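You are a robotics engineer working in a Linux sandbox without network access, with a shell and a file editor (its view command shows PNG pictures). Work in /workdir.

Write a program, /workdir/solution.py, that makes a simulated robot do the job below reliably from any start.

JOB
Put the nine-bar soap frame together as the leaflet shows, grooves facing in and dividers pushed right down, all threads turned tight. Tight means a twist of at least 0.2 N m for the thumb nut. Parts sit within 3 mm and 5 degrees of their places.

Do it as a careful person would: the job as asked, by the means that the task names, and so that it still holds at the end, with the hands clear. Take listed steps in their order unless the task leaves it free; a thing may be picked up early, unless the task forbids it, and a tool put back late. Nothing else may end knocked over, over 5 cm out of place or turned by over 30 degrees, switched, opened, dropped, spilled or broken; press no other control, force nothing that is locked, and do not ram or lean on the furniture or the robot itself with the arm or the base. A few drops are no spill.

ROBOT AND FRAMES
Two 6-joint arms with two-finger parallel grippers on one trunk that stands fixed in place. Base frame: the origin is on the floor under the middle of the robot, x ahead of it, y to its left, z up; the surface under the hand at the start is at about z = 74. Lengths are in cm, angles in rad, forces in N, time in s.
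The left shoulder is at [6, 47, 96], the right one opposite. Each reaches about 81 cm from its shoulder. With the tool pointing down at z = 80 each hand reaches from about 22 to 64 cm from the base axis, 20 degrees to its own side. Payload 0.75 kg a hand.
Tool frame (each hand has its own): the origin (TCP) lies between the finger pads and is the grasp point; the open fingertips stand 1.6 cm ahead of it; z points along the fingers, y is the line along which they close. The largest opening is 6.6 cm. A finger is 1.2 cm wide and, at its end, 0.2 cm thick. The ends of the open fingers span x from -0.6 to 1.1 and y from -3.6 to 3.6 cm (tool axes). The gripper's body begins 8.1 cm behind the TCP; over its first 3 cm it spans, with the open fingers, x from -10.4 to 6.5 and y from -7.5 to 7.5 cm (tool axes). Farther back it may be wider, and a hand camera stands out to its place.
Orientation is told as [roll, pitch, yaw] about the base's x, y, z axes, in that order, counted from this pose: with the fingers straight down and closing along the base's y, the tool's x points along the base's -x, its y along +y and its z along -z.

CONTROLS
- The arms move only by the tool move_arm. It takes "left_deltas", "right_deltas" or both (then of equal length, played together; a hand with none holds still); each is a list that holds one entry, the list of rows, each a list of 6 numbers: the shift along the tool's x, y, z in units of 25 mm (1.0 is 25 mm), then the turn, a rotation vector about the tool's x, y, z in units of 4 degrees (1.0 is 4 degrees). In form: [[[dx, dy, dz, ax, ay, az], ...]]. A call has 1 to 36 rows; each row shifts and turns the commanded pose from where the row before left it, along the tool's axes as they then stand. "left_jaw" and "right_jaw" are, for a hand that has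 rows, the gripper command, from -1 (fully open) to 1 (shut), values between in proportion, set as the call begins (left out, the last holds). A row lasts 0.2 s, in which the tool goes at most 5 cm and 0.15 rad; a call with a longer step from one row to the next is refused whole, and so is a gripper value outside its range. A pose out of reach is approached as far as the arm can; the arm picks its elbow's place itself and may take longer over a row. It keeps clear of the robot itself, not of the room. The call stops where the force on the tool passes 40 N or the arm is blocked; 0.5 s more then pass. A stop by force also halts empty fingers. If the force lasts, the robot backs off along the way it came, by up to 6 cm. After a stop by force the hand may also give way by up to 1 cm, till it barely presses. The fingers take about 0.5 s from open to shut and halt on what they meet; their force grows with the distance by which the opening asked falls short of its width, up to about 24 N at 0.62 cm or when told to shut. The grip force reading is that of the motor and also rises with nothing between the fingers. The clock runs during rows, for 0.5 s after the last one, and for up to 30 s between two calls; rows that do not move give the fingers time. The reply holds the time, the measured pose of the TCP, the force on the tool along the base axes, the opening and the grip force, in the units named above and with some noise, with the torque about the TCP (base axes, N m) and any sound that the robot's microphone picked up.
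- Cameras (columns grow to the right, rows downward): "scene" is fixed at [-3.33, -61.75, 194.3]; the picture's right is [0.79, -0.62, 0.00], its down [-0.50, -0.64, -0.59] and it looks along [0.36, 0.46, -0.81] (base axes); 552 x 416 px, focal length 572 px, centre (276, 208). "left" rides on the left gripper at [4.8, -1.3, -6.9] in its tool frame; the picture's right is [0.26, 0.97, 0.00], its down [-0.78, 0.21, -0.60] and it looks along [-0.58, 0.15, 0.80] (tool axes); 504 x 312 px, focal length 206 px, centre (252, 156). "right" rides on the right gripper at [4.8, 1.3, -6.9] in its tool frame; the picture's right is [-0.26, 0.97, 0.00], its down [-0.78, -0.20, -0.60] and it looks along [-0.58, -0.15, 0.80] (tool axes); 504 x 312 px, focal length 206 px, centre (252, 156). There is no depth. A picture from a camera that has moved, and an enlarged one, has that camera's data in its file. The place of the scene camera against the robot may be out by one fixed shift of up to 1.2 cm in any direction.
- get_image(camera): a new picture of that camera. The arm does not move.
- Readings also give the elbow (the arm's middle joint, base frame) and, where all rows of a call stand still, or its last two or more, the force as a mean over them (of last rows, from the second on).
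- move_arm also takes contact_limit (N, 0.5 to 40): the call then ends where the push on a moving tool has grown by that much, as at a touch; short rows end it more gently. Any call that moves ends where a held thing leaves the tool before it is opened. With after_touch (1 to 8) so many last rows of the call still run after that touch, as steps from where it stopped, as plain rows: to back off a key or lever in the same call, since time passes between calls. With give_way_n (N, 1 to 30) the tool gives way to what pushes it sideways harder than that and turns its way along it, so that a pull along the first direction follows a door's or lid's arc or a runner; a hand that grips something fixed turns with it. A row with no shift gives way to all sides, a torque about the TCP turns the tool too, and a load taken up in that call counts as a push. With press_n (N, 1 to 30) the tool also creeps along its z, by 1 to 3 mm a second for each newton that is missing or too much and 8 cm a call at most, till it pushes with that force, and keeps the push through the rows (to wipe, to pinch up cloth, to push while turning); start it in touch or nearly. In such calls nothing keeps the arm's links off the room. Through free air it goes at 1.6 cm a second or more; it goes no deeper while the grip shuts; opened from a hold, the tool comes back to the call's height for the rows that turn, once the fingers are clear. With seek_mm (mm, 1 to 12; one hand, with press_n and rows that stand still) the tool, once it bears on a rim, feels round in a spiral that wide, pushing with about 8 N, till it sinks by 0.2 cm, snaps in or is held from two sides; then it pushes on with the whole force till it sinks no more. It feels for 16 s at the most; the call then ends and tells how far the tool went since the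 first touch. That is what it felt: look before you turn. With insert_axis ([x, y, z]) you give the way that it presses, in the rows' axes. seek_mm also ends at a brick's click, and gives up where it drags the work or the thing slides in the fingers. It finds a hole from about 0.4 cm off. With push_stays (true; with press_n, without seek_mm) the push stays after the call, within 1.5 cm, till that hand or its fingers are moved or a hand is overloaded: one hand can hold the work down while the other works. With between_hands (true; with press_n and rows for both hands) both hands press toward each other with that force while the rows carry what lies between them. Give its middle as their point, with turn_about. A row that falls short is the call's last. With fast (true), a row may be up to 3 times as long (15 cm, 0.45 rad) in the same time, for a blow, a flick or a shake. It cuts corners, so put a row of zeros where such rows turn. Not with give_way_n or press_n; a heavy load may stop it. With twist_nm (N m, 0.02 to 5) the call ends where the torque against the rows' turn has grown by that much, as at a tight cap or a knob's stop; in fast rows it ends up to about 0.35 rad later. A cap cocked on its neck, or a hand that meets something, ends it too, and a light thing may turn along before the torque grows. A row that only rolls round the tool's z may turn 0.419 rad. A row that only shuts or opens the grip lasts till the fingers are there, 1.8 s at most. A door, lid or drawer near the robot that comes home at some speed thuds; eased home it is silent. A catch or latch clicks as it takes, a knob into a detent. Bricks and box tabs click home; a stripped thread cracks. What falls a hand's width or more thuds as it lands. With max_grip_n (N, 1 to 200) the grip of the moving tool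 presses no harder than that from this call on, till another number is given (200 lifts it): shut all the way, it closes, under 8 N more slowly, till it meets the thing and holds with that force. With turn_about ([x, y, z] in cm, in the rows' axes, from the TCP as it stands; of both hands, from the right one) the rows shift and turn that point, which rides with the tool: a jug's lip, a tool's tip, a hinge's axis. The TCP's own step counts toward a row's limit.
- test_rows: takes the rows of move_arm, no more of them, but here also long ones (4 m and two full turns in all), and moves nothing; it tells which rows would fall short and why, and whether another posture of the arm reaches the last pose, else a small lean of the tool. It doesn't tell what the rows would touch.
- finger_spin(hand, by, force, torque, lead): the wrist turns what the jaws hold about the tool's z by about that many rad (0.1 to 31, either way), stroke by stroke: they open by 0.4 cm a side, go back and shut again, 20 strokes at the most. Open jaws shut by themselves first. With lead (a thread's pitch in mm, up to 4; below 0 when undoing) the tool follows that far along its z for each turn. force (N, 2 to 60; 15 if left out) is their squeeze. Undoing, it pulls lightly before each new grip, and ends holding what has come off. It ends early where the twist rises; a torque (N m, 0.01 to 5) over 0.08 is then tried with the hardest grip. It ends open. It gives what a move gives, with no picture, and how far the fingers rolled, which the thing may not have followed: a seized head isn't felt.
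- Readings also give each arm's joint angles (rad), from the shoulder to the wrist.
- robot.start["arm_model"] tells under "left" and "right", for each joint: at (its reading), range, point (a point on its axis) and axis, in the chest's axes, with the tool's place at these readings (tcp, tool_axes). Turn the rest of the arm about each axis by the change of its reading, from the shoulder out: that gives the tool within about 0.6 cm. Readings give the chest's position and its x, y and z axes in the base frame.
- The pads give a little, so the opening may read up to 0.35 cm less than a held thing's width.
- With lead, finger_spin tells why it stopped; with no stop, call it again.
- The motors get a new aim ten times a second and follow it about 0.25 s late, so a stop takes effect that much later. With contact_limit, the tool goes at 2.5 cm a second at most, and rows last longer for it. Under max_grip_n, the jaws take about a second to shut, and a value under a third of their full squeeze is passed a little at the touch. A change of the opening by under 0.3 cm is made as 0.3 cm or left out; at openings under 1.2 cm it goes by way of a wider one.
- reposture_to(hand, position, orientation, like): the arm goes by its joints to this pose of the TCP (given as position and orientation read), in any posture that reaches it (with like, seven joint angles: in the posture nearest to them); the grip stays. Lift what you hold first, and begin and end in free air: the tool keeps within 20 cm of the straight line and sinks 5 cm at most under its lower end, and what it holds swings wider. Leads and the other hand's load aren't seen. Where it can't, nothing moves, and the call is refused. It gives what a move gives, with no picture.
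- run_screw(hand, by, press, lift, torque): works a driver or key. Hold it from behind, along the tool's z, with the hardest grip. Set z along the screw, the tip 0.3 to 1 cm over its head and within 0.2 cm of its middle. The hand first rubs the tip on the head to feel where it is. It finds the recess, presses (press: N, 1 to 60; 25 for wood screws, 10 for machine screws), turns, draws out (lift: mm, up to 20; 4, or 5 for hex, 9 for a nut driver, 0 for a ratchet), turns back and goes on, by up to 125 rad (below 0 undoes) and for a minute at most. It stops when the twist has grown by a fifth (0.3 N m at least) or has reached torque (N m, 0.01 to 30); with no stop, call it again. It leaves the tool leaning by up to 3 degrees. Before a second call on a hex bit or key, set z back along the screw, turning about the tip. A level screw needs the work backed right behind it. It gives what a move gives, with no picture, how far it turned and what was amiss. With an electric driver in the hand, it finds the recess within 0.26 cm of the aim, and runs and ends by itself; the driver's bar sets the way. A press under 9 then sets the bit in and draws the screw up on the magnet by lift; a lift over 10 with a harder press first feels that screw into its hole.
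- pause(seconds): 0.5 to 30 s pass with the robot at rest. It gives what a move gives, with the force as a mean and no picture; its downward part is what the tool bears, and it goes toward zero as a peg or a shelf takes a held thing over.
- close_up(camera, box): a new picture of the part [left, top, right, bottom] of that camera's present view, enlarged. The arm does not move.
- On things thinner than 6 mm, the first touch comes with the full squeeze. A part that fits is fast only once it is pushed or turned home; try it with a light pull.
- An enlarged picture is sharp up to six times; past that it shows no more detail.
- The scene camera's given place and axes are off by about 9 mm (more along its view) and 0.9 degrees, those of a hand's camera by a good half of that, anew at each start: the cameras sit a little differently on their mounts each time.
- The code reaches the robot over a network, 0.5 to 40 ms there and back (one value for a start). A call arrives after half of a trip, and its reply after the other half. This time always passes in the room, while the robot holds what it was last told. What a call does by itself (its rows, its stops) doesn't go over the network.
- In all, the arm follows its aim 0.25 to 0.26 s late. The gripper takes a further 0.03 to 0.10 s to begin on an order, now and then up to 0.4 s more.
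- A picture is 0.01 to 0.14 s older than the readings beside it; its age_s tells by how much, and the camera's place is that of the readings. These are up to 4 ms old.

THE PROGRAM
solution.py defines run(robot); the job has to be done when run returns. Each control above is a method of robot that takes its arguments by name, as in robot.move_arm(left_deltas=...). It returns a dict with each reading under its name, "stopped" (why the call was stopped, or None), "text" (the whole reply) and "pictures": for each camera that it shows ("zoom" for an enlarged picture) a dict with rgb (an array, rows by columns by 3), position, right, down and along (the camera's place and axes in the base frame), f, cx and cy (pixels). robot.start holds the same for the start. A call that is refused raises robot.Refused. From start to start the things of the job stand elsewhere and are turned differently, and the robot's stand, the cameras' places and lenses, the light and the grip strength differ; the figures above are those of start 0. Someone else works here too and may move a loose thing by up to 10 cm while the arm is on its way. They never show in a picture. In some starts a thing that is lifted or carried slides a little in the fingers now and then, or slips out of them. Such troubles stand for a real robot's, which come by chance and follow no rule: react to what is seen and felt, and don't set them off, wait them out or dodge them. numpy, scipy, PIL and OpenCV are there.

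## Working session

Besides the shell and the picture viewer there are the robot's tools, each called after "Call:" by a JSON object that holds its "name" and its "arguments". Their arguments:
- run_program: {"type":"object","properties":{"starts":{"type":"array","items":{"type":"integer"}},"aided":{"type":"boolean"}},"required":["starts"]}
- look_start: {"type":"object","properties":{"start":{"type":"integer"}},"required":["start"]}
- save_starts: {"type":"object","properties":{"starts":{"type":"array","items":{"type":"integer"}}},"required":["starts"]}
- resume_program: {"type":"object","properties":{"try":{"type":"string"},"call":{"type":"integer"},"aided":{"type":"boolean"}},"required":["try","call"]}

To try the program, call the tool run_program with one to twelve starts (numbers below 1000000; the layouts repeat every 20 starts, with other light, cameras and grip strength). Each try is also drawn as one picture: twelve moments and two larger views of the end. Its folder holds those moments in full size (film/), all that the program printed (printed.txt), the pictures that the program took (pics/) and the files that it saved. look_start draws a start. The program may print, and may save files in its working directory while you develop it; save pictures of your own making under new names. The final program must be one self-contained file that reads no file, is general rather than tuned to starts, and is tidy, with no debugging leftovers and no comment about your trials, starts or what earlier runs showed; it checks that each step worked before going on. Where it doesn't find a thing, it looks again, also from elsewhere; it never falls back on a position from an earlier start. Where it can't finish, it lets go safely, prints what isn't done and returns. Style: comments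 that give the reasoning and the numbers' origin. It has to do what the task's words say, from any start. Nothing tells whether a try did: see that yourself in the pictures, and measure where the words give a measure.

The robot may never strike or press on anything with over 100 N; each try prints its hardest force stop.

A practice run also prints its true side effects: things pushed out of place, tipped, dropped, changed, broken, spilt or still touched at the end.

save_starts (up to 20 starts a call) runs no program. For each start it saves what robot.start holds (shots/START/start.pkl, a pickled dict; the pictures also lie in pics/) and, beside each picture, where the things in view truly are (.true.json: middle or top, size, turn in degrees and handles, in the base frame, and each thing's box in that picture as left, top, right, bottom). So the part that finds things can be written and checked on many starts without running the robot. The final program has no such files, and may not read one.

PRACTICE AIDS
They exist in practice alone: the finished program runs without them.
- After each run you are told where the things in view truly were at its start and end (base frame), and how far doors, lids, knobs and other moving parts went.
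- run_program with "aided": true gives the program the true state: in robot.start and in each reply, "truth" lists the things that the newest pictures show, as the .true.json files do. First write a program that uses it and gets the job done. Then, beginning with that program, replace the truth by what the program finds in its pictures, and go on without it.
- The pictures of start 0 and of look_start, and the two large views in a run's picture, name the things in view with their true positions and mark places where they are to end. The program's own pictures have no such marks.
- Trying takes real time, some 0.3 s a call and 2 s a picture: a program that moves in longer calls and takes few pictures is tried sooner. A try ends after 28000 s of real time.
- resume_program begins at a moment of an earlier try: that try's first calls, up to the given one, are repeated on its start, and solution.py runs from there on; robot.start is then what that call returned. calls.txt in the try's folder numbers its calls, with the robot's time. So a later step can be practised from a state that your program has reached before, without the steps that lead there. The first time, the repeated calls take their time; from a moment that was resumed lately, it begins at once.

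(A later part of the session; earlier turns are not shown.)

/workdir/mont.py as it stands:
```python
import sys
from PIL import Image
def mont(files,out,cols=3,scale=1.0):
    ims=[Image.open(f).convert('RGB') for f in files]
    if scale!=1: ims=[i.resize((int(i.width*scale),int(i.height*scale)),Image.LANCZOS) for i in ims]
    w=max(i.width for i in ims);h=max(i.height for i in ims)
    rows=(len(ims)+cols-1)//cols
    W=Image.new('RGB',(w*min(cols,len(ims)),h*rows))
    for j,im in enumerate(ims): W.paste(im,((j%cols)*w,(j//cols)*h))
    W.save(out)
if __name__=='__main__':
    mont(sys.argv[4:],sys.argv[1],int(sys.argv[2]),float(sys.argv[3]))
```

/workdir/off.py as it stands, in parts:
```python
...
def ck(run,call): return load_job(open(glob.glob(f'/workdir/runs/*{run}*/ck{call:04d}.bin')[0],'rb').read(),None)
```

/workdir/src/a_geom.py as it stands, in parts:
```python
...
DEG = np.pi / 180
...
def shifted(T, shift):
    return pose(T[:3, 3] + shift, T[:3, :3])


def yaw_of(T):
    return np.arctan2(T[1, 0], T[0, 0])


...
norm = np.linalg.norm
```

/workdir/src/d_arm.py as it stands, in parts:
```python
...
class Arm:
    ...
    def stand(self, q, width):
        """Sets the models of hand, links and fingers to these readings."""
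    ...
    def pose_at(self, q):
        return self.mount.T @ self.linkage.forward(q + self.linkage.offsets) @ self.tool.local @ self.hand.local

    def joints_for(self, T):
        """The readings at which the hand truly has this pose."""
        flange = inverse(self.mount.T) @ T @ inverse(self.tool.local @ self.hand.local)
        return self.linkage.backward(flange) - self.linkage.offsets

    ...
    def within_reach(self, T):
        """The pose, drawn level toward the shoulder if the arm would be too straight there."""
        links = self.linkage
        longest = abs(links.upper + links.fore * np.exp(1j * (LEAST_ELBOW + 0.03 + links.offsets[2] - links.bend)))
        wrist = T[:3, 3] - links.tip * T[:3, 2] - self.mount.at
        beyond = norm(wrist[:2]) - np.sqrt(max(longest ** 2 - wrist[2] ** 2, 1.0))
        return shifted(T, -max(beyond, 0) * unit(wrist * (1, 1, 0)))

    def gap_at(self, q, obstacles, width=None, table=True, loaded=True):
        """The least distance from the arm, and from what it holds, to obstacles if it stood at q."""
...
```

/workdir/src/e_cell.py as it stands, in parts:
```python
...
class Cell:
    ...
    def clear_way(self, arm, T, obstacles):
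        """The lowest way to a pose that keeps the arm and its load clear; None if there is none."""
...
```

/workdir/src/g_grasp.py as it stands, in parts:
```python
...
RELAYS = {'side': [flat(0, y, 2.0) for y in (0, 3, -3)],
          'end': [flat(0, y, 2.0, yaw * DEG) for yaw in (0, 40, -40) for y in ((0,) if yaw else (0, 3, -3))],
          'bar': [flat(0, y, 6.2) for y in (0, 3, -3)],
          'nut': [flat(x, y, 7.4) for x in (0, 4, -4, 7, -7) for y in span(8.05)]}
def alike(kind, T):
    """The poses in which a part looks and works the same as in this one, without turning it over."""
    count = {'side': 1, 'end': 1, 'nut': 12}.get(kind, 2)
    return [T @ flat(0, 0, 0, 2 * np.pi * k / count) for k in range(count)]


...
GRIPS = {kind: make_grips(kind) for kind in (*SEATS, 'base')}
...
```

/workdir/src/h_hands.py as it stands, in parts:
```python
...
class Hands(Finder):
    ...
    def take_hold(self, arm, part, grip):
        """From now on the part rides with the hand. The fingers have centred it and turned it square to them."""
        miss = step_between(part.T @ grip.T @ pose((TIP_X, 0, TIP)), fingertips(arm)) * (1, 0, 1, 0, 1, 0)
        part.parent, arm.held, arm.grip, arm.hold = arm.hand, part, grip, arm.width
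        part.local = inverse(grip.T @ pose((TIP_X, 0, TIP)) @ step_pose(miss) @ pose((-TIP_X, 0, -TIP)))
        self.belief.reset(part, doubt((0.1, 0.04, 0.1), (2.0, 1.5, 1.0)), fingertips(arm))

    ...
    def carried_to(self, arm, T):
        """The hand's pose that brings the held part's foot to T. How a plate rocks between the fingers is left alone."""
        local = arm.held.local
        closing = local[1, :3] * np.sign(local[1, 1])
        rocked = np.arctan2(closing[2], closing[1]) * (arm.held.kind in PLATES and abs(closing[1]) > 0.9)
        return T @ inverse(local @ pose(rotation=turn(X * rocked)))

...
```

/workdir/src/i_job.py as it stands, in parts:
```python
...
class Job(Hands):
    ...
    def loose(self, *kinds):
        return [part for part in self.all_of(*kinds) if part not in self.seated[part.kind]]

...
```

```bash
cd /workdir && cat src/i_job.py; cat devhook.py
```

```text
# ---------------------------------------------------------------------------------------------
# The job
# ---------------------------------------------------------------------------------------------

ORDER = ('side', 'end', 'long divider', 'cross divider', 'bar', 'nut')
OVERHANG = 1.5      # the base's plate may stand this far over the table's edge; its studs then don't
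# Survey of each side: aimed at (x, y) on the table from this azimuth, dip and distance.
SURVEY = ((42, 42, 0.0, 70, 36), (46, 25, -0.5, 62, 36), (42, 0, -0.9, 55, 38), (40, 30, -2.2, 70, 34))
PITCH = 0.1         # the studs' thread, from how far a nut sinks in a turn
MOST_TURNING = 55.0     # a nut that is dropped on runs down in about 40 rad
# The twist to be read at the wrist: the 0.2 N m asked for, plus the wrist's friction and noise and a margin.
# The fingers slip, and the frame starts to turn on the table, at about 0.6 N m.
TIGHT = 0.4


class Job(Hands):
    def __init__(self, robot):
        super().__init__(robot)
        self.seated = {kind: [None] * len(SEATS[kind]) for kind in ORDER}
        self.tight = []

    def loose(self, *kinds):
        return [part for part in self.all_of(*kinds) if part not in self.seated[part.kind]]

    def view_from(self, arm, target, azimuth, dip, distance):
        T = self.vantage(arm, target, distance, [sight(azimuth + off, dip * DEG) for off in (0, 0.3, -0.3, 0.6, -0.6)])
        if T is None:
            return []
        self.travel(arm, T, {arm: WIDEST})
        return [self.picture(arm.camera)]

    def survey(self):
        views = [self.picture(arm.camera) for arm in self.arms]
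        for k, (x, y, azimuth, dip, distance) in enumerate(SURVEY):
            for arm in self.arms:
                views += self.view_from(arm, np.array([x, arm.side * y, TABLE_Z]), arm.side * azimuth, dip, distance)
            if k in (0, len(SURVEY) - 1):
                views.insert(0, self.picture(self.scene_camera))
        self.take_stock(views)
        self.find_front(views)
        # The leaflet stands behind the racks. Nothing has to be done there, so the arms simply keep out.
        racks = self.all_of('long rack', 'short rack')
        behind = self.front + 41.0
        self.keep_off = [Body('leaflet', flat(behind, np.mean([rack.at[1] for rack in racks]), TABLE_Z))]

    def relocate(self, part):
        """Looks for a part that isn't where it was, from close by and from several sides."""
        near, kind = part.middle * (1, 1, 0) + (TABLE_Z + 1) * Z, part.kind
        self.drop(part)
        views = []
        arms = sorted(self.arms, key=lambda arm: norm(arm.mount.at - near))
        for arm, offs, distance in ((arms[0], (0.0, 1.2, -1.2), 27), (arms[1], (0.0,), 38), (arms[0], (2.4, -2.4), 33)):
            straight = np.arctan2(*(near - arm.mount.at)[1::-1])
            for off in offs:
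                views += self.view_from(arm, near, straight + off, 65 if arm is arms[0] else 45, distance)
            views.append(self.picture(self.scene_camera, near + 16 * np.array([X, Y, -X, -Y])))
            for view in views[-len(offs) - 1:]:
                with self.posed(view.stance):
                    self.fit(view)
            self.find_parts(views, kind)
            if len(self.all_of(kind)) == STOCK[kind]:
                return

    def way_of_base(self, T):
        """Stand-ins for the base along its straight way to a pose."""
        start = self.base.T
        turning = wrap(yaw_of(T) - yaw_of(start))
        return [Body('base', flat(*(start[:3, 3] + share * (T[:3, 3] - start[:3, 3])), yaw_of(start) + share * turning))
                for share in np.linspace(0, 1, int(norm(T[:3, 3] - start[:3, 3]) / 1.5) + 2)[1:]]

    def remoteness(self, T):
        """How far the base's worst stud is beyond easy reach from above, and how far the base is off the middle."""
        studs = np.array([(T @ seat)[:2, 3] for seat in SEATS['nut']])
        worst = np.min([norm(studs - arm.mount.at[:2], axis=1) for arm in self.arms], axis=0).max()
        return max(worst - 56.0, 0) + 0.25 * abs(T[1, 3] + 1.5)

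    def place_for_base(self):
        """The best place at the table's front to which the base can slide, and the loose parts in its way."""
        base, square = self.base, yaw_of(self.base.T) - wrap(yaw_of(self.base.T), np.pi / 2)
        fixed = self.all_of('long rack', 'short rack')
        room = min(gap([base], fixed) - 0.2, 0.9)
        places = []
        for y, off in itertools.product(base.at[1] + np.arange(-10, 11), np.array([0, 5, -5, 10, -10]) * DEG):
            T = flat(0, y, TABLE_Z, square + off)
            T = shifted(T, (self.front - OVERHANG - apply(T, base.shape.corners)[:, 0].min()) * X)
            places.append((self.remoteness(T) + 4 * abs(off), T))
        best = self.remoteness(base.T) - 2.5, None, []
        for cost, T in sorted(places, key=lambda place: place[0]):
            if cost < best[0] and gap([Body('base', T)], fixed) > room and gap(self.way_of_base(T), fixed) > room:
                in_way = [part for part in self.loose(*ORDER) if gap(self.way_of_base(T), [part], enough=1.5) < 1.2]
                cost += sum(0.5 if part.kind == 'nut' else 1.5 for part in in_way)
                best = min(best, (cost, T, in_way), key=lambda entry: entry[0])
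        return best[1:]

    def free_spots(self, part, keep_clear):
        """Level places where a part can wait: in its rack, or on the strip of table before the racks."""
        spots, racks = [], self.all_of('long rack', 'short rack')
        for rack in racks:
            spots += [rack.T @ flat(0, y, RACK_BOARD) @ HALF_TURN for kind, y in SLOTS[rack.kind] if kind == part.kind]
            if part.kind == 'bar' and rack.kind == 'long rack':
                spots += [rack.T @ flat(0, y, 1.6) for y in (-10.2, -6.2)]
            if part.kind == 'nut':
                spots += [rack.T @ flat(x, -9.0, RACK_BOARD) for x in np.arange(-7.0, 8.0, 3.5)]
            if part.kind in ('bar', 'nut'):
                spots += [flat(self.front + 3.5, rack.at[1] + y, TABLE_Z, np.pi / 2) for y in np.arange(-12.0, 13.0, 3.0)
                          if part.kind == 'nut' or abs(y) < 4]
        others = [body for body in self.things if body is not part and body not in racks] + keep_clear
        return [T for T in spots if gap([Body(part.kind, T)], others) > (2.0 if part.kind == 'nut' else 1.5) and (
            part.kind in PLATES or gap([Body(part.kind, shifted(T, 0.15 * Z))], racks) > (0.1 if T[2, 3] > TABLE_Z else 1.0))]

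    def stow(self, part, keep_clear):
        """Takes a loose part out of the way."""
        spots = sorted(self.free_spots(part, keep_clear), key=lambda T: norm(T[:3, 3] - part.at))
        # A nut that the left arm can reach is best left on its side, as most nuts lie on the right.
        plan = self.cheapest([(part, part.T)], [T for T in spots if T[1, 3] > self.base.at[1]][:4], self.arms)
        if plan.cost > 4.0:
            plan = self.cheapest([(part, part.T)], spots[:6], self.arms)
        if plan is NO_PLAN:
            return self.turn_upright([part], spots)
        self.pick(plan)
        self.put_down(plan.arm, plan.goal, None)

    def turn_upright(self, parts, goals):
        """Passes a part that no single grip can bring to a goal from one hand to the other."""
        plan, grip = min((self.meeting(part, goals) for part in parts), key=lambda option: option[0].cost)
        if plan is NO_PLAN:
            raise Trouble(f'no hand can bring a {parts[0].kind} from where it lies to where it has to go')
        self.note('handover', plan.arm.name, round(plan.cost, 1), show(plan.grip.T), show(grip.T), show(plan.goal))
        self.pick(plan)
        self.hand_over(plan, grip)

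    def pull_base(self, goal):
        """Both hands take a corner post each and slide the base to the goal."""
        base, grips = self.base, {}
        for arm in self.arms:
            there = self.grips_at(arm, base, goal)
            options = [(grip.cost + cost + there[grip] + 0.1 * ((base.T @ grip.T)[:3, 3] @ (1, -arm.side, 0)), grip)
                       for grip, cost in self.grips_at(arm, base, base.T).items() if grip in there]
            grips[arm] = [option for option in sorted(options, key=lambda option: option[0])[:24]
                          if all(self.is_free(arm, base, T, option[1]) for T in (base.T, goal))]
        left, right = self.arms
        for pair in sorted(itertools.product(grips[left], grips[right]), key=lambda pair: pair[0][0] + pair[1][0]):
            hands = [Body('hand', grip.T) for _, grip in pair]
            if gap(hands[:1], hands[1:]) > 1.0:
                grips = {arm: grip for arm, (_, grip) in zip(self.arms, pair)}
                break
        else:
            raise Trouble('the hands cannot both reach the posts of the base')
        for arm, grip in grips.items():
            T = base.T @ grip.backed(5.0)
            path = self.clear_way(arm, T, self.obstacles)
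            if arm is right and not path:
                self.park(arm)
                path = self.clear_way(arm, T, self.obstacles)
            if arm is left:
                self.travel(arm, T, {arm: WIDEST})
            elif path:
                self.follow({arm: path}, {arm: WIDEST})
            else:
                raise Trouble('the right arm has no clear way to the base')
            if not self.sighted(arm.camera, base):
                raise Lost(base)
        for arm, grip in grips.items():
            self.line(arm, base.T @ grip.backed(3.0), widths={arm: grip.opening + 0.6})
            self.settle(arm, base.T @ grip.backed(3.0), 0.2)
        self.follow({arm: arm.path_to(base.T @ grip.T, 1.0) for arm, grip in grips.items()})
        for arm, grip in grips.items():
            self.settle(arm, base.T @ grip.T)
            self.shut_on(arm, base, grip)
        holds = {arm: inverse(base.T) @ arm.hand.T for arm in self.arms}
        ends = np.array([hold[:3, 3] for hold in holds.values()])
        # The arms give some 2 cm under the pull, so their aims go on beyond the goal by what is still missing.
        aimed, missing = np.r_[base.at[:2], yaw_of(base.T)], np.ones(3)
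        for _ in range(5):
            missing = np.r_[(goal[:3, 3] - base.at)[:2], wrap(yaw_of(goal) - yaw_of(base.T))]
            self.note('pull', missing, [arm.width for arm in self.arms])
            if norm(missing * (1, 1, 15)) < 0.6:
                break
            way = [flat(x, y, TABLE_Z, yaw) for x, y, yaw in aimed + np.outer(eased(int(norm(missing * (1, 1, 15))) + 4), missing)]
            stopped = self.play({arm: [arm.joints_for(T @ holds[arm]) for T in way] for arm in self.arms}, rest=2)
            aimed = aimed + missing
            a, b = left.hand.at - right.hand.at, ends[0] - ends[1]
            T = flat(0, 0, TABLE_Z, np.arctan2(a[1], a[0]) - np.arctan2(b[1], b[0]))
            base.put(shifted(T, ((left.hand.at + right.hand.at) / 2 - apply(T, ends.mean(0))) * (1, 1, 0)))
            if stopped or norm(aimed[:2] - base.at[:2]) > 7.0:
                break
        self.play({arm: list(np.linspace(arm.aim, arm.q, 4)) for arm in self.arms})
        self.play({arm: [] for arm in self.arms}, {arm: grip.opening + 0.6 for arm, grip in grips.items()}, rest=3)
        self.follow({arm: arm.path_to(shifted(arm.hand.T, 6.0 * Z), 1.0) for arm in self.arms})
        self.play({arm: [] for arm in self.arms}, {arm: WIDEST for arm in self.arms}, rest=2)
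        self.belief.reset(base, doubt((0.5, 0.5, 0.01), (0.02, 0.02, 2.0)))
        if not any([self.sighted(camera, base) for camera in self.cameras]):
            raise Lost(base)
        self.note('base at', base.at, yaw_of(base.T) / DEG)

    def off_seat(self, part, seat):
        """How far each end of a part's foot is from its place, in the seat's axes."""
        ends = np.array([X, -X]) * (part.shape.size[0] / 2 if part.kind != 'nut' else 0)
        return apply(inverse(self.base.T @ seat) @ part.T, ends) - ends

    def insert(self, arm, seat):
        """Lines the held part up over its seat by sight, lowers it into its guides and pushes it down."""
        part, base = arm.held, self.base
        entry = ENTRY[part.kind]

        def over(height):
            return self.carried_to(arm, base.T @ pose(height * Z) @ seat)

        self.travel(arm, arm.within_reach(over(entry + 3.0)))
        guides = apply(base.T @ pose(entry * Z) @ seat, part.shape.corners)
        self.stand_by(self.other(arm), guides, [over(entry + 0.7), over(entry + 3.0), over(0)])
        for _ in range(4):
            self.belief.loosen(base, NUDGED * (1, 1, 0, 0, 0, 0.5))
            for _ in range(4):
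                before = self.off_seat(part, seat)
                self.measure_held(arm)
                miss = self.off_seat(part, seat)
                self.note('over', part.kind, miss.ravel())
                if np.abs(miss - before)[:, :2].max() < 0.15 and np.abs(miss - (entry + 0.7) * Z).max() < 0.5:
                    break
                self.line(arm, over(entry + 0.7), 1.0)
            # The joints stick and slip by a millimetre, so the part only sinks while the readings have it in line.
            for _ in range(14):
                height, in_line = miss[:, 2].min(), np.abs(miss[:, :2]).max() < 0.09
                if miss[:, 2].max() < entry - 0.45:
                    break
                self.follow({arm: [arm.joints_for(over(height - 0.5 if in_line or height < entry + 0.15 else entry + 0.4))]})
                miss = self.off_seat(part, seat)
                self.note('servo', miss.ravel())
            self.measure_held(arm, 2.5)
            miss = self.off_seat(part, seat)
            self.note('entered', miss.ravel())
            if miss[:, 2].max() < entry - 0.3 and np.abs(miss[:, :2]).max() < 0.25:
                break
            self.line(arm, shifted(arm.hand.T, (entry + 1.5 - miss[:, 2].min()) * Z), 1.0)
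        else:
            raise Trouble(f'the {part.kind} does not go into its guides')
        if part.kind == 'nut':
            self.line(arm, over(0.5), 0.5)
        else:
            self.line(arm, over(-0.4), 0.7)
            # The arm is a spring of some 4 N per cm: aiming 1.5 cm deeper is a firm, safe push.
            self.play({arm: [arm.joints_for(over(-depth)) for depth in (1.0, 2.0, 2.0, 2.0, 1.0, 0.0)]})
            self.note('down', self.off_seat(part, seat).ravel())

    def is_seated(self, arm, part, seat):
        """Looks at a part that has been let go in its seat. A nut stands 0.6 cm high till it is turned down."""
        part.put(self.base.T @ seat @ pose(0.6 * Z * (part.kind == 'nut')))
        self.belief.reset(part, doubt((0.1, 0.1, 0.25), (1.5, 1.0, 0.4)))
        if not any(self.measure(arm, part, 0.0)):
            raise Lost(part)
        miss = self.off_seat(part, seat)
        self.note('seated', part.kind, miss.ravel(), truth_near(self, part))
        return np.abs(miss[:, :2]).max() < 0.3 and miss[:, 2].max() < (1.0 if part.kind == 'nut' else 0.3)

    def fit_next(self, kind):
        """Brings one more part of a kind to a free seat, or at least a step nearer to it."""
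        base = self.base
        parts = [part for part in self.loose(kind) if self.holder(part)] or self.loose(kind)
        starts = [(part, part.T) for part in parts]
        free = [k for k, part in enumerate(self.seated[kind]) if part is None]
        goals, relays = [base.T @ SEATS[kind][k] for k in free], [base.T @ T for T in RELAYS.get(kind, ())]
        plan = direct = self.cheapest(starts, goals, self.arms)
        for arm in self.arms if direct.cost > 7.0 and relays else ():
            stand_in = Body(kind)
            onward = self.cheapest([(stand_in, T) for T in relays if gap([Body(kind, shifted(T, 0.3 * Z))], self.loose(kind)) > 0.5],
                                   goals, [self.other(arm)])
            if onward is not NO_PLAN:
                first = self.cheapest(starts, [onward.start], [arm])
                plan = min(plan, first._replace(cost=first.cost + onward.cost + 4.0), key=cost_of)
        if plan.cost == np.inf:
            return self.turn_upright(parts, goals + relays)
        arm, part, seat = plan.arm, plan.part, inverse(base.T) @ plan.goal
        self.note('plan', kind, arm.name, round(plan.cost, 1), plan is direct, show(plan.grip.T))
        self.pick(plan)
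        if plan is not direct:
            return self.put_down(arm, base.T @ seat, base)
        self.insert(arm, seat)
        self.let_go(arm, base)
        if not self.is_seated(arm, part, seat):
            raise Trouble(f'the {kind} does not sit in its place')
        self.seated[kind][min(free, key=lambda k: norm(SEATS[kind][k][:3, 3] - seat[:3, 3]))] = part
        if kind != 'nut':
            # Its guides hold it to within a millimetre, which makes it a landmark for the next parts.
            part.local = seat
            self.belief.reset(part, doubt((0.06, 0.04, 0.02), (0.7, 0.1, 0.2)))

    def stroke_for(self, arm, nut):
        """The longest clockwise stroke that an arm can make with a nut on its stud: (worth, grip, first and last angle).

        Upright, the wrist gives nearly a full turn. At a far stud the hand has to lean, which leaves a part of one.
        """
        best = (0.0, None, None)
        for lean in np.array([0, 8, -8, 16, -16, 23, -23, 30, -30, 36, -36]) * DEG:
            grip, run, last = Grip(0.65 * Z, -Z, Y, lean, 2.6, 0), [], None
            for angle in -np.arange(72) * 10 * DEG:
                U = flat(*nut.at, angle) @ grip.T
                q = arm.joints_for(U)
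                run = (run if run and np.abs(q - last).max() < 0.6 else []) + [angle] if strain(arm, U) < 1.5 else []
                last = q
                if run and run[0] - run[-1] - 2 * abs(lean) > best[0]:
                    best = (run[0] - run[-1] - 2 * abs(lean), grip, (run[0], run[-1]))
        return best

    def tighten(self, nut, seat):
        """Runs a nut down its stud, stroke by stroke, till the wrist feels it tight."""
        base = self.base
        worth, grip, angles, arm = max(((*self.stroke_for(arm, nut), arm) for arm in self.arms), key=cost_of)
        if not worth:
            raise Trouble('no hand can turn the nut on this stud')
        first, last = angles
        height, turned, twist = np.clip(self.off_seat(nut, seat)[0, 2], 0, 0.65), 0.0, 0.0
        self.note('tighten', arm.name, show(grip.T), round(first - last, 2), height)

        def at(angle, lift=0.0):
            sunk = min(turned * PITCH / (2 * np.pi), height)
            return flat(*apply(base.T, seat[:3, 3] + (height - sunk + lift) * Z), angle) @ grip.T

        def arc(start, end, pace, lift=0.0):
            return [arm.joints_for(at(angle, lift)) for angle in np.linspace(start, end, int(abs(end - start) / pace) + 2)[1:]]

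        self.travel(arm, arm.within_reach(at(first, 4.0)), {arm: WIDEST})
        self.stand_by(self.other(arm), nut.corners, [at(angle) for angle in np.linspace(first, last, 9)])
        if not any(self.measure(arm, nut)):
            raise Lost(nut)
        self.line(arm, at(first), 1.0, {arm: grip.opening})
        while twist < TIGHT and turned < MOST_TURNING:
            self.settle(arm, at(first))
            self.shut_on(arm, nut, grip)
            angle = first
            while twist < TIGHT and angle > last + 0.05:
                # Once the nut bears, the twist grows by up to 0.5 N m per rad; so it is read after every short piece.
                free = (height - 0.18) * 2 * np.pi / PITCH - turned
                piece = min(max(free, 0.7) if twist < 0.15 else 0.2, angle - last)
                aims = arm.aims_along(arc(angle, angle - piece, 0.3 if first - last > 5.0 else 0.15, -0.1))[:-1]
                if self.play({arm: aims}, rest=0, fast=True) or arm.width < 2.0:
                    raise Trouble('the fingers came off the nut')
                angle, turned, twist = angle - piece, turned + piece, -arm.torque @ arm.hand.T[:3, 2]
                if twist > 0.13: self.note('twist', round(turned, 1), round(twist, 2), arm.width, show(inverse(at(angle)) @ arm.hand.T))
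            self.play({arm: [arm.q]}, {arm: grip.opening}, rest=2)
            if twist < TIGHT:
                self.follow({arm: arc(angle, first, 0.3)}, fast=True)
                self.belief.loosen(base, NUDGED * (0.5, 0.5, 0, 0, 0, 0.5))
                self.belief.loosen(nut, doubt((0.01, 0.01, 0.1), (0.1, 0.1, 15.0)))
                self.look(self.other(arm).camera, points=base.corners)
        self.back_off(arm, grip.opening)
        nut.local = seat @ pose(max(height - turned * PITCH / (2 * np.pi), 0) * Z)
        self.belief.reset(nut, doubt((0.03, 0.03, 0.25), (0.5, 0.5, 15.0)))
        self.belief.loosen(base, NUDGED * (2, 2, 0, 0, 0, 2))
        seen = any(self.measure(arm, nut, 0.0))
        self.note('tight', round(turned, 1), round(twist, 2), self.off_seat(nut, seat)[0], truth_near(self, nut))
        if twist < TIGHT or not seen or self.off_seat(nut, seat)[0, 2] > 0.3:
            raise Trouble(f'after {turned:.0f} rad the nut is not tight on its bar')
        self.tight.append(nut)

    def next_step(self):
        """Does the first thing that is still to be done; False when nothing is."""
        if not any(self.seated['side']) and not any(part.parent is self.base or self.holder(part) for part in self.all_of('side')):
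            goal, in_way = self.place_for_base()
            self.note('base goal', goal is not None and show(goal), in_way)
            in_way = [arm.held for arm in self.arms if arm.held] or in_way
            if in_way:
                self.stow(in_way[0], self.way_of_base(self.base.T if goal is None else goal))
                return True
            if goal is not None:
                self.pull_base(goal)
                return True
        for kind in ORDER:
            if None in self.seated[kind]:
                if not self.loose(kind):
                    raise Trouble(f'a {kind} is nowhere to be seen')
                self.fit_next(kind)
                return True
        for nut, seat in zip(self.seated['nut'], SEATS['nut']):
            if nut not in self.tight:
                self.tighten(nut, seat)
                return True
        return False

    def recover(self, trouble):
        """Draws the hands clear after a step went wrong, and looks for whatever went missing."""
        lost = [trouble.part] if isinstance(trouble, Lost) else []
        for arm in self.arms:
            if self.has_slipped(arm):
                lost, arm.held = [arm.held], None
                lost[0].hand_to(None)
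            if arm.hand.at[2] < TABLE_Z + 13:
                if arm.held:
                    self.line(arm, arm.within_reach(shifted(arm.hand.T, 6.0 * Z)), 1.0)
                else:
                    self.back_off(arm, min(arm.width + 1.4, WIDEST))
        for part in lost:
            if not self.holder(part):
                self.relocate(part)

    def work(self):
        for _ in range(6):
            try:
                while self.next_step():
                    self.checkpoint()
                break
            except Trouble as trouble:
                self.note('TROUBLE', trouble)
                self.recover(trouble)
        for arm in self.arms:
            self.park(arm)


# ---- development only ----
import pickle, time, os, base64, zlib, traceback
T0=time.time();NCALL=[0]
np.set_printoptions(suppress=True,linewidth=200,precision=2)
def overlay(view,bodies,scene):
    im=cv2.resize(np.clip(view.rgb,0,255).astype(np.uint8),None,fx=2,fy=2,interpolation=cv2.INTER_CUBIC)
    m=Marks(view,bodies,scene,spacing=5) if bodies else None
    if m and m.count:
        m.search(np.maximum(3,3*m.errors()))
        for p,a in zip(m.origin,m.hits()):
            cv2.circle(im,tuple(int(round(v*8)) for v in (p+.5)*2-.5),9,(0,255,0) if a else (255,0,255),-1,cv2.LINE_AA,3)
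    return im
_call=Cell.call
TRUTH={}
def call(self,control,**k):
    NCALL[0]+=1;r=_call(self,control,**k);self.last={**getattr(self,'last',{}),**{a:b for a,b in r.items() if a!='pictures'}}
    if r.get('stopped'): say('stopped:',r['stopped'])
    for line in r.get('text','').split('\n'):
        if 'sound' in line.lower() or 'heard' in line.lower(): say('TEXT',line[:200])
    return r
Cell.call=call
LOGF=open('log.txt','w')
def say(*a): print(f'[{NCALL[0]} {time.time()-T0:.0f}s]',*a,file=LOGF,flush=True)
Cell.note=lambda self,*a:say(*a)
Cell.verbose=False
_fit=Cell.fit
def fit(self,view,subjects=()):
    r=_fit(self,view,subjects)
    im=overlay(view,self.things,self.scene)
    cv2.putText(im,f'{NCALL[0]} {self.cameras[view.camera]} '+' '.join(f'{b.kind}:{int(v)}' for b,v in r.items()),(5,22),0,.8,(255,255,0),2)
    cv2.imwrite(f'o{NCALL[0]:04d}.jpg',im[...,::-1],[1,80])
    return r
Cell.fit=fit
KIND={'frame base':'base','frame side':'side','frame end':'end','long divider':'long divider','cross divider':'cross divider','clamp bar':'bar','thumb nut':'nut'}
def truth_list(r):
    t=r.get('truth') or []
    return t['things'] if isinstance(t,dict) else t
def truth_near(c,part):
    ts=[t for t in truth_list(c.last) if KIND.get(t['name'])==part.kind]
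    if not ts: return ''
    t=min(ts,key=lambda t:norm(part.middle-t['centre']));return f"TRUE {t['centre']} y{t['yaw']} t{t['tilt']}"
def show(T):
    s=step_between(np.eye(4),T);return f'{s[:3]} {s[3:]/DEG}'
Body.__repr__=lambda b:b.kind
def _flat(o,memo):
    if id(o) in memo: return ('ref',memo[id(o)])
    if isinstance(o,Shape): return ('shape',[k for k,v in SHAPES.items() if v is o][0])
    if type(o).__name__ in('Body','Linkage','Arm','Belief','View','Job','Grip'):
        memo[id(o)]=len(memo);i=memo[id(o)]
        return ('obj',type(o).__name__,i,[(k,_flat(v,memo)) for k,v in o.__dict__.items() if k not in('robot','rgb','blurred','last')])
    if isinstance(o,(list,tuple)): return (type(o).__name__,[_flat(v,memo) for v in o])
    if isinstance(o,dict): return ('dict',[(_flat(k,memo),_flat(v,memo)) for k,v in o.items()])
    return ('raw',o)
def _build(t,memo):
    if t[0]=='ref': return memo[t[1]]
    if t[0]=='shape': return SHAPES[t[1]]
    if t[0]=='obj':
        o=memo[t[2]]=object.__new__(globals()[t[1]])
        for k,v in t[3]: o.__dict__[k]=_build(v,memo)
        return o
    if t[0] in('list','tuple'): return {'list':list,'tuple':tuple}[t[0]](_build(v,memo) for v in t[1])
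    if t[0]=='dict': return {_build(k,memo):_build(v,memo) for k,v in t[1]}
    return t[1]
def checkpoint(self):
    open(f'ck{NCALL[0]:04d}.bin','wb').write(zlib.compress(pickle.dumps((NCALL[0],_flat(self,{})))));say('checkpoint t',self.last.get('t'))
Job.checkpoint=checkpoint
def load_job(data,robot):
    NCALL[0],t=pickle.loads(zlib.decompress(data));job=_build(t,{});job.robot=robot;return job
RESUME=None
def run(robot):
    try:
        if RESUME: job=load_job(base64.b64decode(RESUME),robot)
        else:
            job=Job(robot);job.survey();say('found',{k:n-len(job.all_of(k)) for k,n in STOCK.items() if n!=len(job.all_of(k))},job.front);job.checkpoint()
        (globals().get('experiment') or Job.work)(job)
    except Exception:
        say(traceback.format_exc()[-900:])
    say('end');print(open('log.txt').read()[-150:])
```

```bash
cd /workdir && ls runs | tail; cat lg.sh ov.py off.py build.sh resume.sh; sed -n 1,200p runs/026_start41/log.txt | cut -c1-200 | grep -v servo | awk -F'[[ ]' '$2>=150 && $2<=215'
```

```text
020_start20
021_start20
022_start20
023_start20
024_start20
025_start20
026_start41
026_start43
026_start49
026_start54
#!/bin/sh
# lg.sh RUNPREFIX : short digest of each log
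for d in runs/$1*; do echo "== $d"; grep -e TROUBLE -e stopped -e Error -e 'line [0-9]' -e found -e handover -e TEXT -e '\] end' -e '\] tight ' $d/log.txt | cut -c1-${2:-170}; done
import sys,glob
from mont import mont
run=sorted(glob.glob('runs/*'+sys.argv[1]+'*'))[-1];fs=sorted(glob.glob(run+'/o*.jpg'))
sel=[]
for a in sys.argv[4:]:
    lo,_,hi=a.partition('-');sel+=[f for f in fs if int(lo)<=int(f[-8:-4])<=int(hi or lo)]
print(run,[f[-8:-4] for f in sel]);mont(sel,'view/a.png',int(sys.argv[2]),float(sys.argv[3]))
# offline: load a checkpoint as `job`
import glob,os,sys
_src=''.join(open(f).read() for f in sorted(glob.glob('/workdir/src/[a-y]_*.py')))+open('/workdir/devhook.py').read().replace("open('log.txt','w')","sys.stdout")
exec(compile(_src,'sol','exec'))
def ck(run,call): return load_job(open(glob.glob(f'/workdir/runs/*{run}*/ck{call:04d}.bin')[0],'rb').read(),None)
#!/bin/sh
# build.sh [extra files]: src modules plus the given files -> solution.py
cat src/[a-y]_*.py "$@" > solution.py && python3 -m py_compile solution.py
#!/bin/sh
# resume.sh RUNDIR CALL [extra files]: build a solution that goes on from that checkpoint
f=$(printf "%s/ck%04d.bin" "$1" "$2"); shift; shift
echo "RESUME='$(base64 -w0 $f)'" > /tmp/resume_data.py
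./build.sh devhook.py "$@" /tmp/resume_data.py
[151 199s] stand by left 0.7 True
[155 203s] measured [True, True, True]
[155 203s] over end [ 0.15  0.05  7.74  0.15 -0.06  7.56]
[159 206s] measured [True, True, True]
[159 206s] over end [ 0.13 -0.14  5.29  0.13 -0.14  5.21]
[166 210s] measured [True, True, True]
[166 210s] entered [-0.01 -0.14  3.59 -0.01 -0.14  3.63]
[168 213s] down [ 0.21  0.15 -0.    0.21  0.14 -0.1 ]
[174 216s] measured [True, True, True]
[174 216s] seated end [0.11 0.01 0.04 0.11 0.01 0.04] TRUE [37.6, -12.0, 77.9] y-180.0 t0
[174 216s] checkpoint t 300.6
[174 217s] plan end right 4.3 False [0.35 0.   4.25] [  0. 180.   0.]
[178 221s] grooves [np.float64(16.5), np.float64(21.5)]
[185 224s] shut end 0.99 [-0.05  0.06  0.  ] [-0.09 -0.06 -0.06]
[187 229s] stand by left 0.7 True
[191 233s] measured [True, True, True]
[198 238s] put down end [35.25 -1.78 78.31] TRUE [34.6, -1.6, 78.3] y-90.0 t0
[198 238s] checkpoint t 343.1
[198 238s] plan end left 0.2 True [0.65 0.   4.25] [180.   0.   0.]
[202 243s] grooves [np.float64(10.0), np.float64(20.0)]
[211 248s] shut end 0.99 [-0.03  0.07  0.02] [-0.21  0.08  0.02]
[213 252s] stand by right 0.7 True
```

```bash
cd /workdir && ls runs/026_start41 | head -20; sed -n 176,192p runs/026_start41/calls.txt | cut -c1-250
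```

```text
calls.txt
ck0020.bin
ck0041.bin
ck0062.bin
ck0097.bin
ck0139.bin
ck0174.bin
ck0198.bin
film
film.png
log.txt
o0020.jpg
o0022.jpg
o0024.jpg
o0033.jpg
o0034.jpg
o0035.jpg
o0041.jpg
o0043.jpg
o0047.jpg
176 311.2 s move_arm
177 311.2 s get_image
178 311.5 s get_image
179 313.5 s move_arm
180 313.5 s get_image
181 315.0 s move_arm
182 316.7 s move_arm
183 318.0 s move_arm
184 319.4 s move_arm
185 320.9 s move_arm
186 322.8 s move_arm
187 327.4 s move_arm
188 332.1 s move_arm
189 332.1 s close_up
190 332.6 s close_up
191 333.1 s close_up
192 335.2 s move_arm
```

```bash
cd /workdir && python3 ov.py 026_start41 3 0.5 173-173 177-180 189-191 && ls runs/026_start41/film
```

```text
runs/026_start41 ['0173', '0177', '0180', '0189', '0190', '0191']
00_0s.png
01_28s.png
02_83s.png
03_121s.png
04_149s.png
05_217s.png
06_271s.png
07_379s.png
08_476s.png
09_652s.png
10_764s.png
11_881s.png
```

View /workdir/view/a.png

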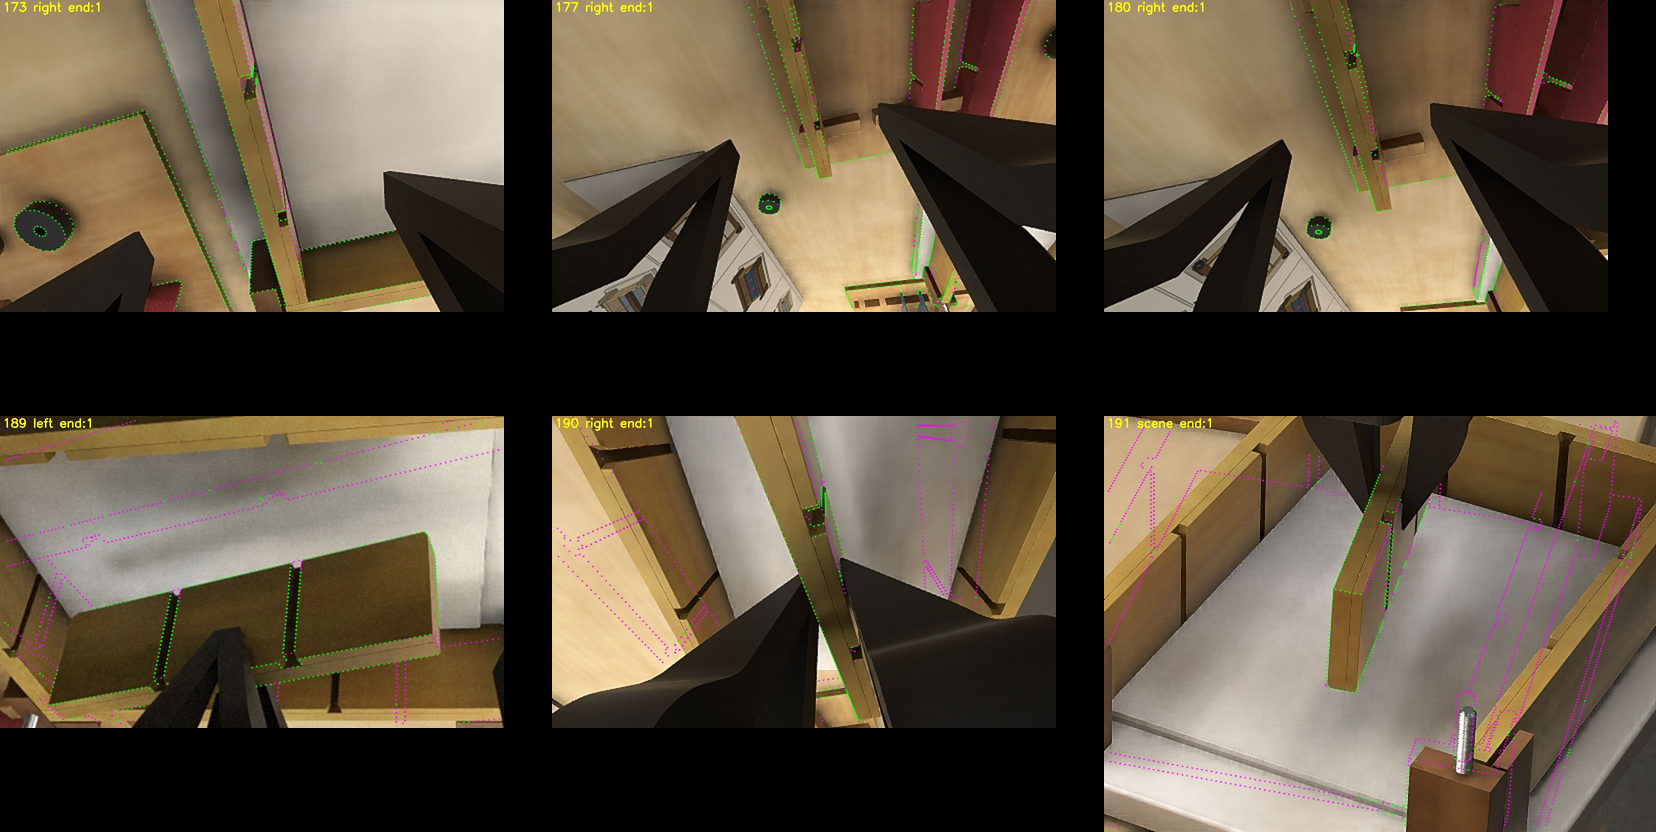

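```bash
cd /workdir && cat > t9.py <<'E'
from off import *
job=ck('026_start41',174)
base=job.base; L,R=job.arms
part=job.loose('end')[0]
print(base.at,yaw_of(base.T)/DEG,part.at,yaw_of(part.T)/DEG)
grip=[g for g in GRIPS['end'] if norm(g.T[:3,3]-[.35,0,4.25])<.02 and g.T[1,1]>0][0]
R.stand(R.joints_for(part.T@grip.T),1.0); job.take_hold(R,part,grip)
R.stand(R.joints_for(R.within_reach(shifted(R.hand.T,3.5*Z))),1.0)
for T in alike('end',base.T@RELAYS['end'][0])+[base.T@t for t in RELAYS['end'][1:3]]:
    U=R.within_reach(job.carried_to(R,shifted(T,3*Z)))
    path=job.clear_way(R,U,job.obstacles)
    print(T[:3,3],yaw_of(T)/DEG, path and len(path))
    if path and abs(T[1,3]+1.7)<.6:
      for q in path: print(R.pose_at(q)[:3,3],round(yaw_of(R.pose_at(q))/DEG),round(R.gap_at(q,job.obstacles),2), q)
E
OPENBLAS_NUM_THREADS=1 python3 t9.py
```

```text
[38.16 -1.78 74.  ] 89.78005213242784 [ 58.8  -27.84  74.82] 89.63995273015323
[38.16 -1.78 76.  ] 89.78005213242784 None
[35.16 -1.77 76.  ] 89.78005213242784 None
[41.16 -1.79 76.  ] 89.78005213242784 None
```

```bash
cd /workdir && sed -n 173,178p runs/026_start41/calls.txt; sed -i 's/^part=job.loose/print(L.hand.at,R.hand.at);L.stand(PARKED,6.6)\npart=job.loose/' t9.py && OPENBLAS_NUM_THREADS=1 python3 t9.py
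```

```text
173 301.0 s close_up
174 301.2 s close_up
175 306.2 s move_arm
176 311.2 s move_arm
177 311.2 s get_image
178 311.5 s get_image
[30.36  2.31 97.42] [ 38.54 -12.12  86.07]
[38.16 -1.78 74.  ] 89.78005213242784 [ 58.8  -27.84  74.82] 89.63995273015323
[38.16 -1.78 76.  ] 89.78005213242784 16
[ 58.75 -27.49  82.85] -90 2.37 [ 0.35  0.88  0.95  0.02  1.31 -1.19]
[ 58.75 -27.49  83.65] -90 3.16 [ 0.35  0.87  0.94  0.02  1.33 -1.19]
[ 58.75 -27.49  84.96] -90 3.78 [ 0.35  0.85  0.93  0.02  1.36 -1.19]
[ 58.08 -26.64  86.  ] -90 4.45 [ 0.37  0.83  0.94  0.02  1.37 -1.17]
[ 56.08 -24.12  86.  ] -90 5.0 [ 0.43  0.79  1.01  0.02  1.34 -1.11]
[ 53.81 -21.24  86.  ] -90 2.79 [ 0.49  0.76  1.07  0.02  1.31 -1.05]
[ 51.34 -18.11  86.  ] -90 2.69 [ 0.57  0.74  1.11  0.02  1.3  -0.97]
[ 48.77 -14.86  86.  ] -90 1.52 [ 0.64  0.73  1.13  0.02  1.29 -0.9 ]
[ 46.2  -11.61  86.  ] -90 -0.35 [ 0.72  0.73  1.12  0.02  1.29 -0.82]
[43.73 -8.48 86.  ] -90 1.52 [ 0.8   0.74  1.09  0.02  1.31 -0.75]
[41.45 -5.6  86.  ] -90 1.54 [ 0.86  0.77  1.04  0.02  1.33 -0.68]
[39.46 -3.08 86.  ] -90 1.55 [ 0.92  0.8   0.99  0.02  1.36 -0.63]
[38.16 -1.43 85.64] -90 2.45 [ 0.96  0.83  0.94  0.03  1.37 -0.59]
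[38.16 -1.43 84.33] -90 2.45 [ 0.96  0.84  0.96  0.03  1.34 -0.59]
[38.16 -1.43 83.52] -90 2.45 [ 0.96  0.85  0.97  0.03  1.32 -0.59]
[38.16 -1.43 83.25] -90 2.45 [ 0.96  0.86  0.97  0.03  1.32 -0.59]
[35.16 -1.77 76.  ] 89.78005213242784 20
[ 58.75 -27.49  82.81] -90 2.33 [ 0.35  0.88  0.95  0.02  1.31 -1.19]
[ 58.75 -27.49  83.5 ] -90 3.01 [ 0.35  0.87  0.95  0.02  1.32 -1.19]
[ 58.75 -27.49  84.62] -90 3.78 [ 0.35  0.86  0.93  0.02  1.35 -1.19]
[ 58.75 -27.49  86.17] -90 3.78 [ 0.35  0.84  0.91  0.02  1.39 -1.19]
[ 58.75 -27.49  88.08] -90 3.78 [ 0.35  0.83  0.87  0.02  1.44 -1.19]
[ 58.42 -27.13  90.  ] -90 4.11 [ 0.36  0.81  0.84  0.02  1.49 -1.18]
[ 55.89 -24.33  90.  ] -90 5.0 [ 0.43  0.74  0.96  0.02  1.44 -1.12]
[ 53.14 -21.3   90.  ] -90 5.0 [ 0.5   0.69  1.05  0.02  1.4  -1.04]
[ 50.26 -18.1   90.  ] -90 3.27 [ 0.58  0.66  1.11  0.02  1.37 -0.96]
[ 47.29 -14.83  90.  ] -90 2.99 [ 0.66  0.64  1.14  0.02  1.36 -0.88]
[ 44.33 -11.56  90.  ] -90 2.99 [ 0.75  0.64  1.15  0.02  1.36 -0.8 ]
[41.45 -8.37 90.  ] -90 3.88 [ 0.83  0.64  1.13  0.02  1.36 -0.72]
[38.7  -5.33 90.  ] -90 5.0 [ 0.9   0.67  1.09  0.02  1.38 -0.64]
[36.17 -2.53 90.  ] -90 5.0 [ 0.97  0.7   1.03  0.02  1.41 -0.57]
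[35.16 -1.42 88.76] -90 4.26 [ 1.    0.73  1.03  0.03  1.39 -0.54]
[35.16 -1.42 86.84] -90 2.57 [ 1.    0.74  1.06  0.03  1.34 -0.54]
[35.16 -1.42 85.3 ] -90 2.45 [ 1.    0.76  1.08  0.03  1.3  -0.54]
[35.16 -1.42 84.17] -90 2.45 [ 1.    0.77  1.1   0.03  1.27 -0.54]
[35.16 -1.42 83.48] -90 2.45 [ 1.    0.78  1.1   0.03  1.26 -0.54]
[35.16 -1.42 83.25] -90 2.45 [ 1.    0.79  1.11  0.03  1.25 -0.54]
[41.16 -1.79 76.  ] 89.78005213242784 19
[ 58.75 -27.49  82.81] -90 2.34 [ 0.35  0.88  0.95  0.02  1.31 -1.19]
[ 58.75 -27.49  83.53] -90 3.04 [ 0.35  0.87  0.95  0.02  1.32 -1.19]
[ 58.75 -27.49  84.69] -90 3.78 [ 0.35  0.86  0.93  0.02  1.35 -1.19]
[ 58.75 -27.49  86.28] -90 3.78 [ 0.35  0.84  0.91  0.02  1.39 -1.19]
[ 58.75 -27.49  88.24] -90 3.78 [ 0.35  0.83  0.87  0.02  1.44 -1.19]
[ 58.3  -26.83  90.  ] -90 4.22 [ 0.37  0.81  0.84  0.02  1.49 -1.17]
[ 56.16 -23.66  90.  ] -90 5.0 [ 0.44  0.77  0.91  0.02  1.46 -1.11]
[ 53.86 -20.25  90.  ] -90 5.0 [ 0.51  0.75  0.95  0.02  1.44 -1.03]
[ 51.46 -16.69  90.  ] -90 4.43 [ 0.59  0.74  0.97  0.02  1.44 -0.95]
[ 49.02 -13.08  90.  ] -90 2.98 [ 0.67  0.75  0.95  0.02  1.44 -0.88]
[46.62 -9.53 90.  ] -90 3.0 [ 0.74  0.77  0.91  0.02  1.47 -0.8 ]
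[44.32 -6.12 90.  ] -90 3.0 [ 0.82  0.81  0.83  0.02  1.5  -0.73]
[42.17 -2.94 90.  ] -90 3.71 [ 0.88  0.87  0.72  0.02  1.56 -0.66]
[41.16 -1.44 88.92] -90 4.43 [ 0.91  0.91  0.68  0.02  1.56 -0.63]
[41.16 -1.44 86.95] -90 2.57 [ 0.91  0.92  0.73  0.02  1.5  -0.63]
[41.16 -1.44 85.37] -90 2.45 [ 0.91  0.93  0.77  0.03  1.45 -0.63]
[41.16 -1.44 84.2 ] -90 2.45 [ 0.91  0.94  0.79  0.03  1.42 -0.63]
[41.16 -1.44 83.49] -90 2.45 [ 0.91  0.94  0.8   0.03  1.4  -0.63]
[41.16 -1.44 83.25] -90 2.45 [ 0.91  0.94  0.8   0.03  1.4  -0.63]
```

```bash
cd /workdir && grep -v servo runs/026_start54/log.txt | cut -c1-160 | awk -F'[[ ]' '$2>=150 && $2<=200'; python3 ov.py 026_start54 3 0.5 160-176; cat runs/026_start49/log.txt | cut -c1-200
```

```text
[152 205s] shut end 0.99 [ 0.04 -0.01  0.14] [ 0.06 -0.07  0.21]
[155 211s] stand by left 0.79 True
[160 219s] measured [True, False, True]
[166 224s] TROUBLE a end is not where it was
[177 247s] plan end left 0.0 True [-0.35  0.    4.25] [180.   0.   0.]
[180 253s] grooves [np.float64(8.0), np.float64(14.0)]
[186 257s] shut end 0.99 [ 0.03  0.03 -0.11] [-0.12  0.01 -0.36]
[188 259s] stand by right 0.7 True
[192 265s] measured [True, True, True]
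[192 265s] over end [0.09 0.07 7.9  0.09 0.03 7.93]
[196 268s] measured [True, True, True]
[196 268s] over end [-0.01 -0.06  5.4  -0.01 -0.09  5.44]
runs/026_start54 ['0160', '0166']
[20 70s] .all_of(k))},job.front);job.checkpoint()
                   ~~~~~~~~~~^^
  File "solution.py", line 1801, in survey
    self.take_stock(views)
    ~~~~~~~~~~~~~~~^^^^^^^
  File "solution.py", line 1390, in take_stock
    self.fit(view)
    ~~~~~~~~^^^^^^
  File "solution.py", line 2198, in fit
    r=_fit(self,view,subjects)
  File "solution.py", line 1115, in fit
    self.belief.update(view, [body for body in bodies if body not in strays], self.scene)
    ~~~~~~~~~~~~~~~~~~^^^^^^^^^^^^^^^^^^^^^^^^^^^^^^^^^^^^^^^^^^^^^^^^^^^^^^^^^^^^^^^^^^^
  File "solution.py", line 646, in update
    marks = Marks(view, bodies, scene)
  File "solution.py", line 437, in __init__
    self.owner, self.local, self.points, along, self.edge = (np.concatenate(column) for column in zip(*found))
    ^^^^^^^^^^^^^^^^^^^^^^^^^^^^^^^^^^^^^^^^^^^^^^^^^^^^^
ValueError: not enough values to unpack (expected 5, got 0)

[20 70s] end
```

View /workdir/view/a.png

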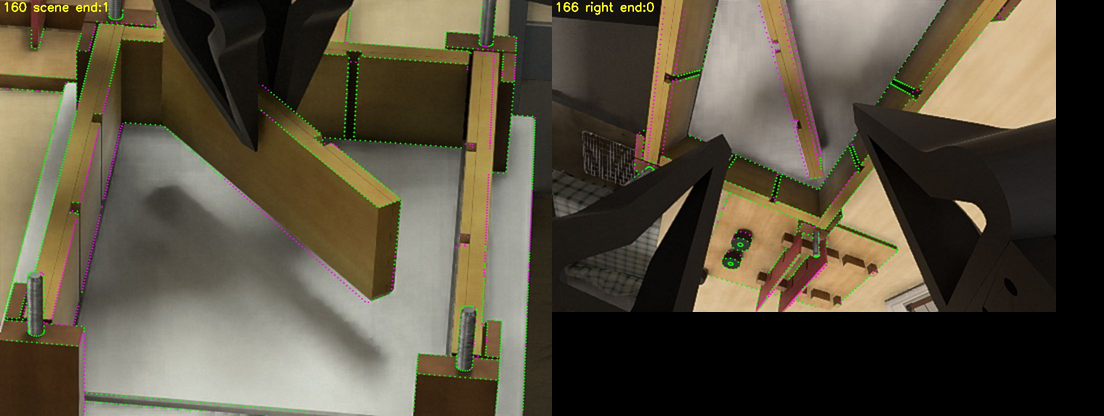

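```bash
cd /workdir && ls runs/026_start49/pics | head -8; ls runs/026_start54/pics | wc -l; ls runs/026_start54/pics | tail -4; cat runs/026_start49/calls.txt | head -24; du -sh runs; df -h . | tail -1; cat t5.py
```

```text
000_left.json
000_left.png
000_right.json
000_right.png
000_scene.json
000_scene.png
001_left.json
001_left.png
568
883_zoom.json
883_zoom.png
884_zoom.json
884_zoom.png
1 0.0 s get_image
2 0.1 s get_image
3 3.4 s move_arm
4 3.4 s get_image
5 6.2 s move_arm
6 6.2 s get_image
7 6.2 s get_image
8 9.4 s move_arm
9 9.4 s get_image
10 12.2 s move_arm
11 12.2 s get_image
12 14.9 s move_arm
13 14.9 s get_image
14 17.7 s move_arm
15 17.7 s get_image
16 22.1 s move_arm
17 22.1 s get_image
18 27.1 s move_arm
19 27.1 s get_image
20 27.1 s get_image
1017M	runs
/dev/vda        252G  2.5G   79G   3% /
exec(open('dev.py').read())
class Fake:
    def __init__(s,start,log): s.start=start;s.log=log;s.i=0
    def __getattr__(s,n):
        def f(**k):
            s.i+=1;return s.log[s.i-1][2]
        return f
def replay(st,verbose=False):
    start,log=pickle.load(open(glob.glob(f'runs/01[78]_start{st}/survey.pkl')[0],'rb'))
    r=Fake(start,log);c=Finder(r);c.verbose=verbose;views=[];cams={v:k for k,v in c.cameras.items()}
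    while r.i<len(log):
        n,k,rep=log[r.i]
        if n=='get_image': views.append(c.picture(cams[k['camera']]))
        else: c.call(n)
    return c,views
def report(st,c):
    ts=truth_things(st);out=[]
    for b in c.things:
        cand=[t for t in ts if KIND.get(t['name'])==b.kind]
        if not cand: continue
        t=min(cand,key=lambda t:norm(b.middle-t['centre']));e=norm(b.middle-t['centre'])
        tilt=np.arccos(abs(b.T[2,2]))/DEG;tt=min(t['tilt'],180-t['tilt'])
        if e>1.0 or abs(tilt-tt)>5: out.append(f'{b.kind} err {e:.1f} tilt {tilt:.0f}/{tt}')
    print(st,'missing',{k:n-len(c.all_of(k)) for k,n in STOCK.items() if n!=len(c.all_of(k))},out,flush=True)
if __name__=='__main__':
  for st in map(int,sys.argv[2:]):
    c,views=replay(st,sys.argv[1]=='v');t0=time.time()
    c.take_stock([views[4]]+views[:4]+views[5:]);c.find_front(views)
    rk=c.all_of('short rack')
    print('time',round(time.time()-t0),'front-rack',rk and round(c.front-rk[0].at[0],1),end=' ');report(st,c)
  ims=[]
  for v in views:
    with c.posed(v.stance): ims.append(draw(v,c.things,c.scene,1))
  sheet(ims,4)
```

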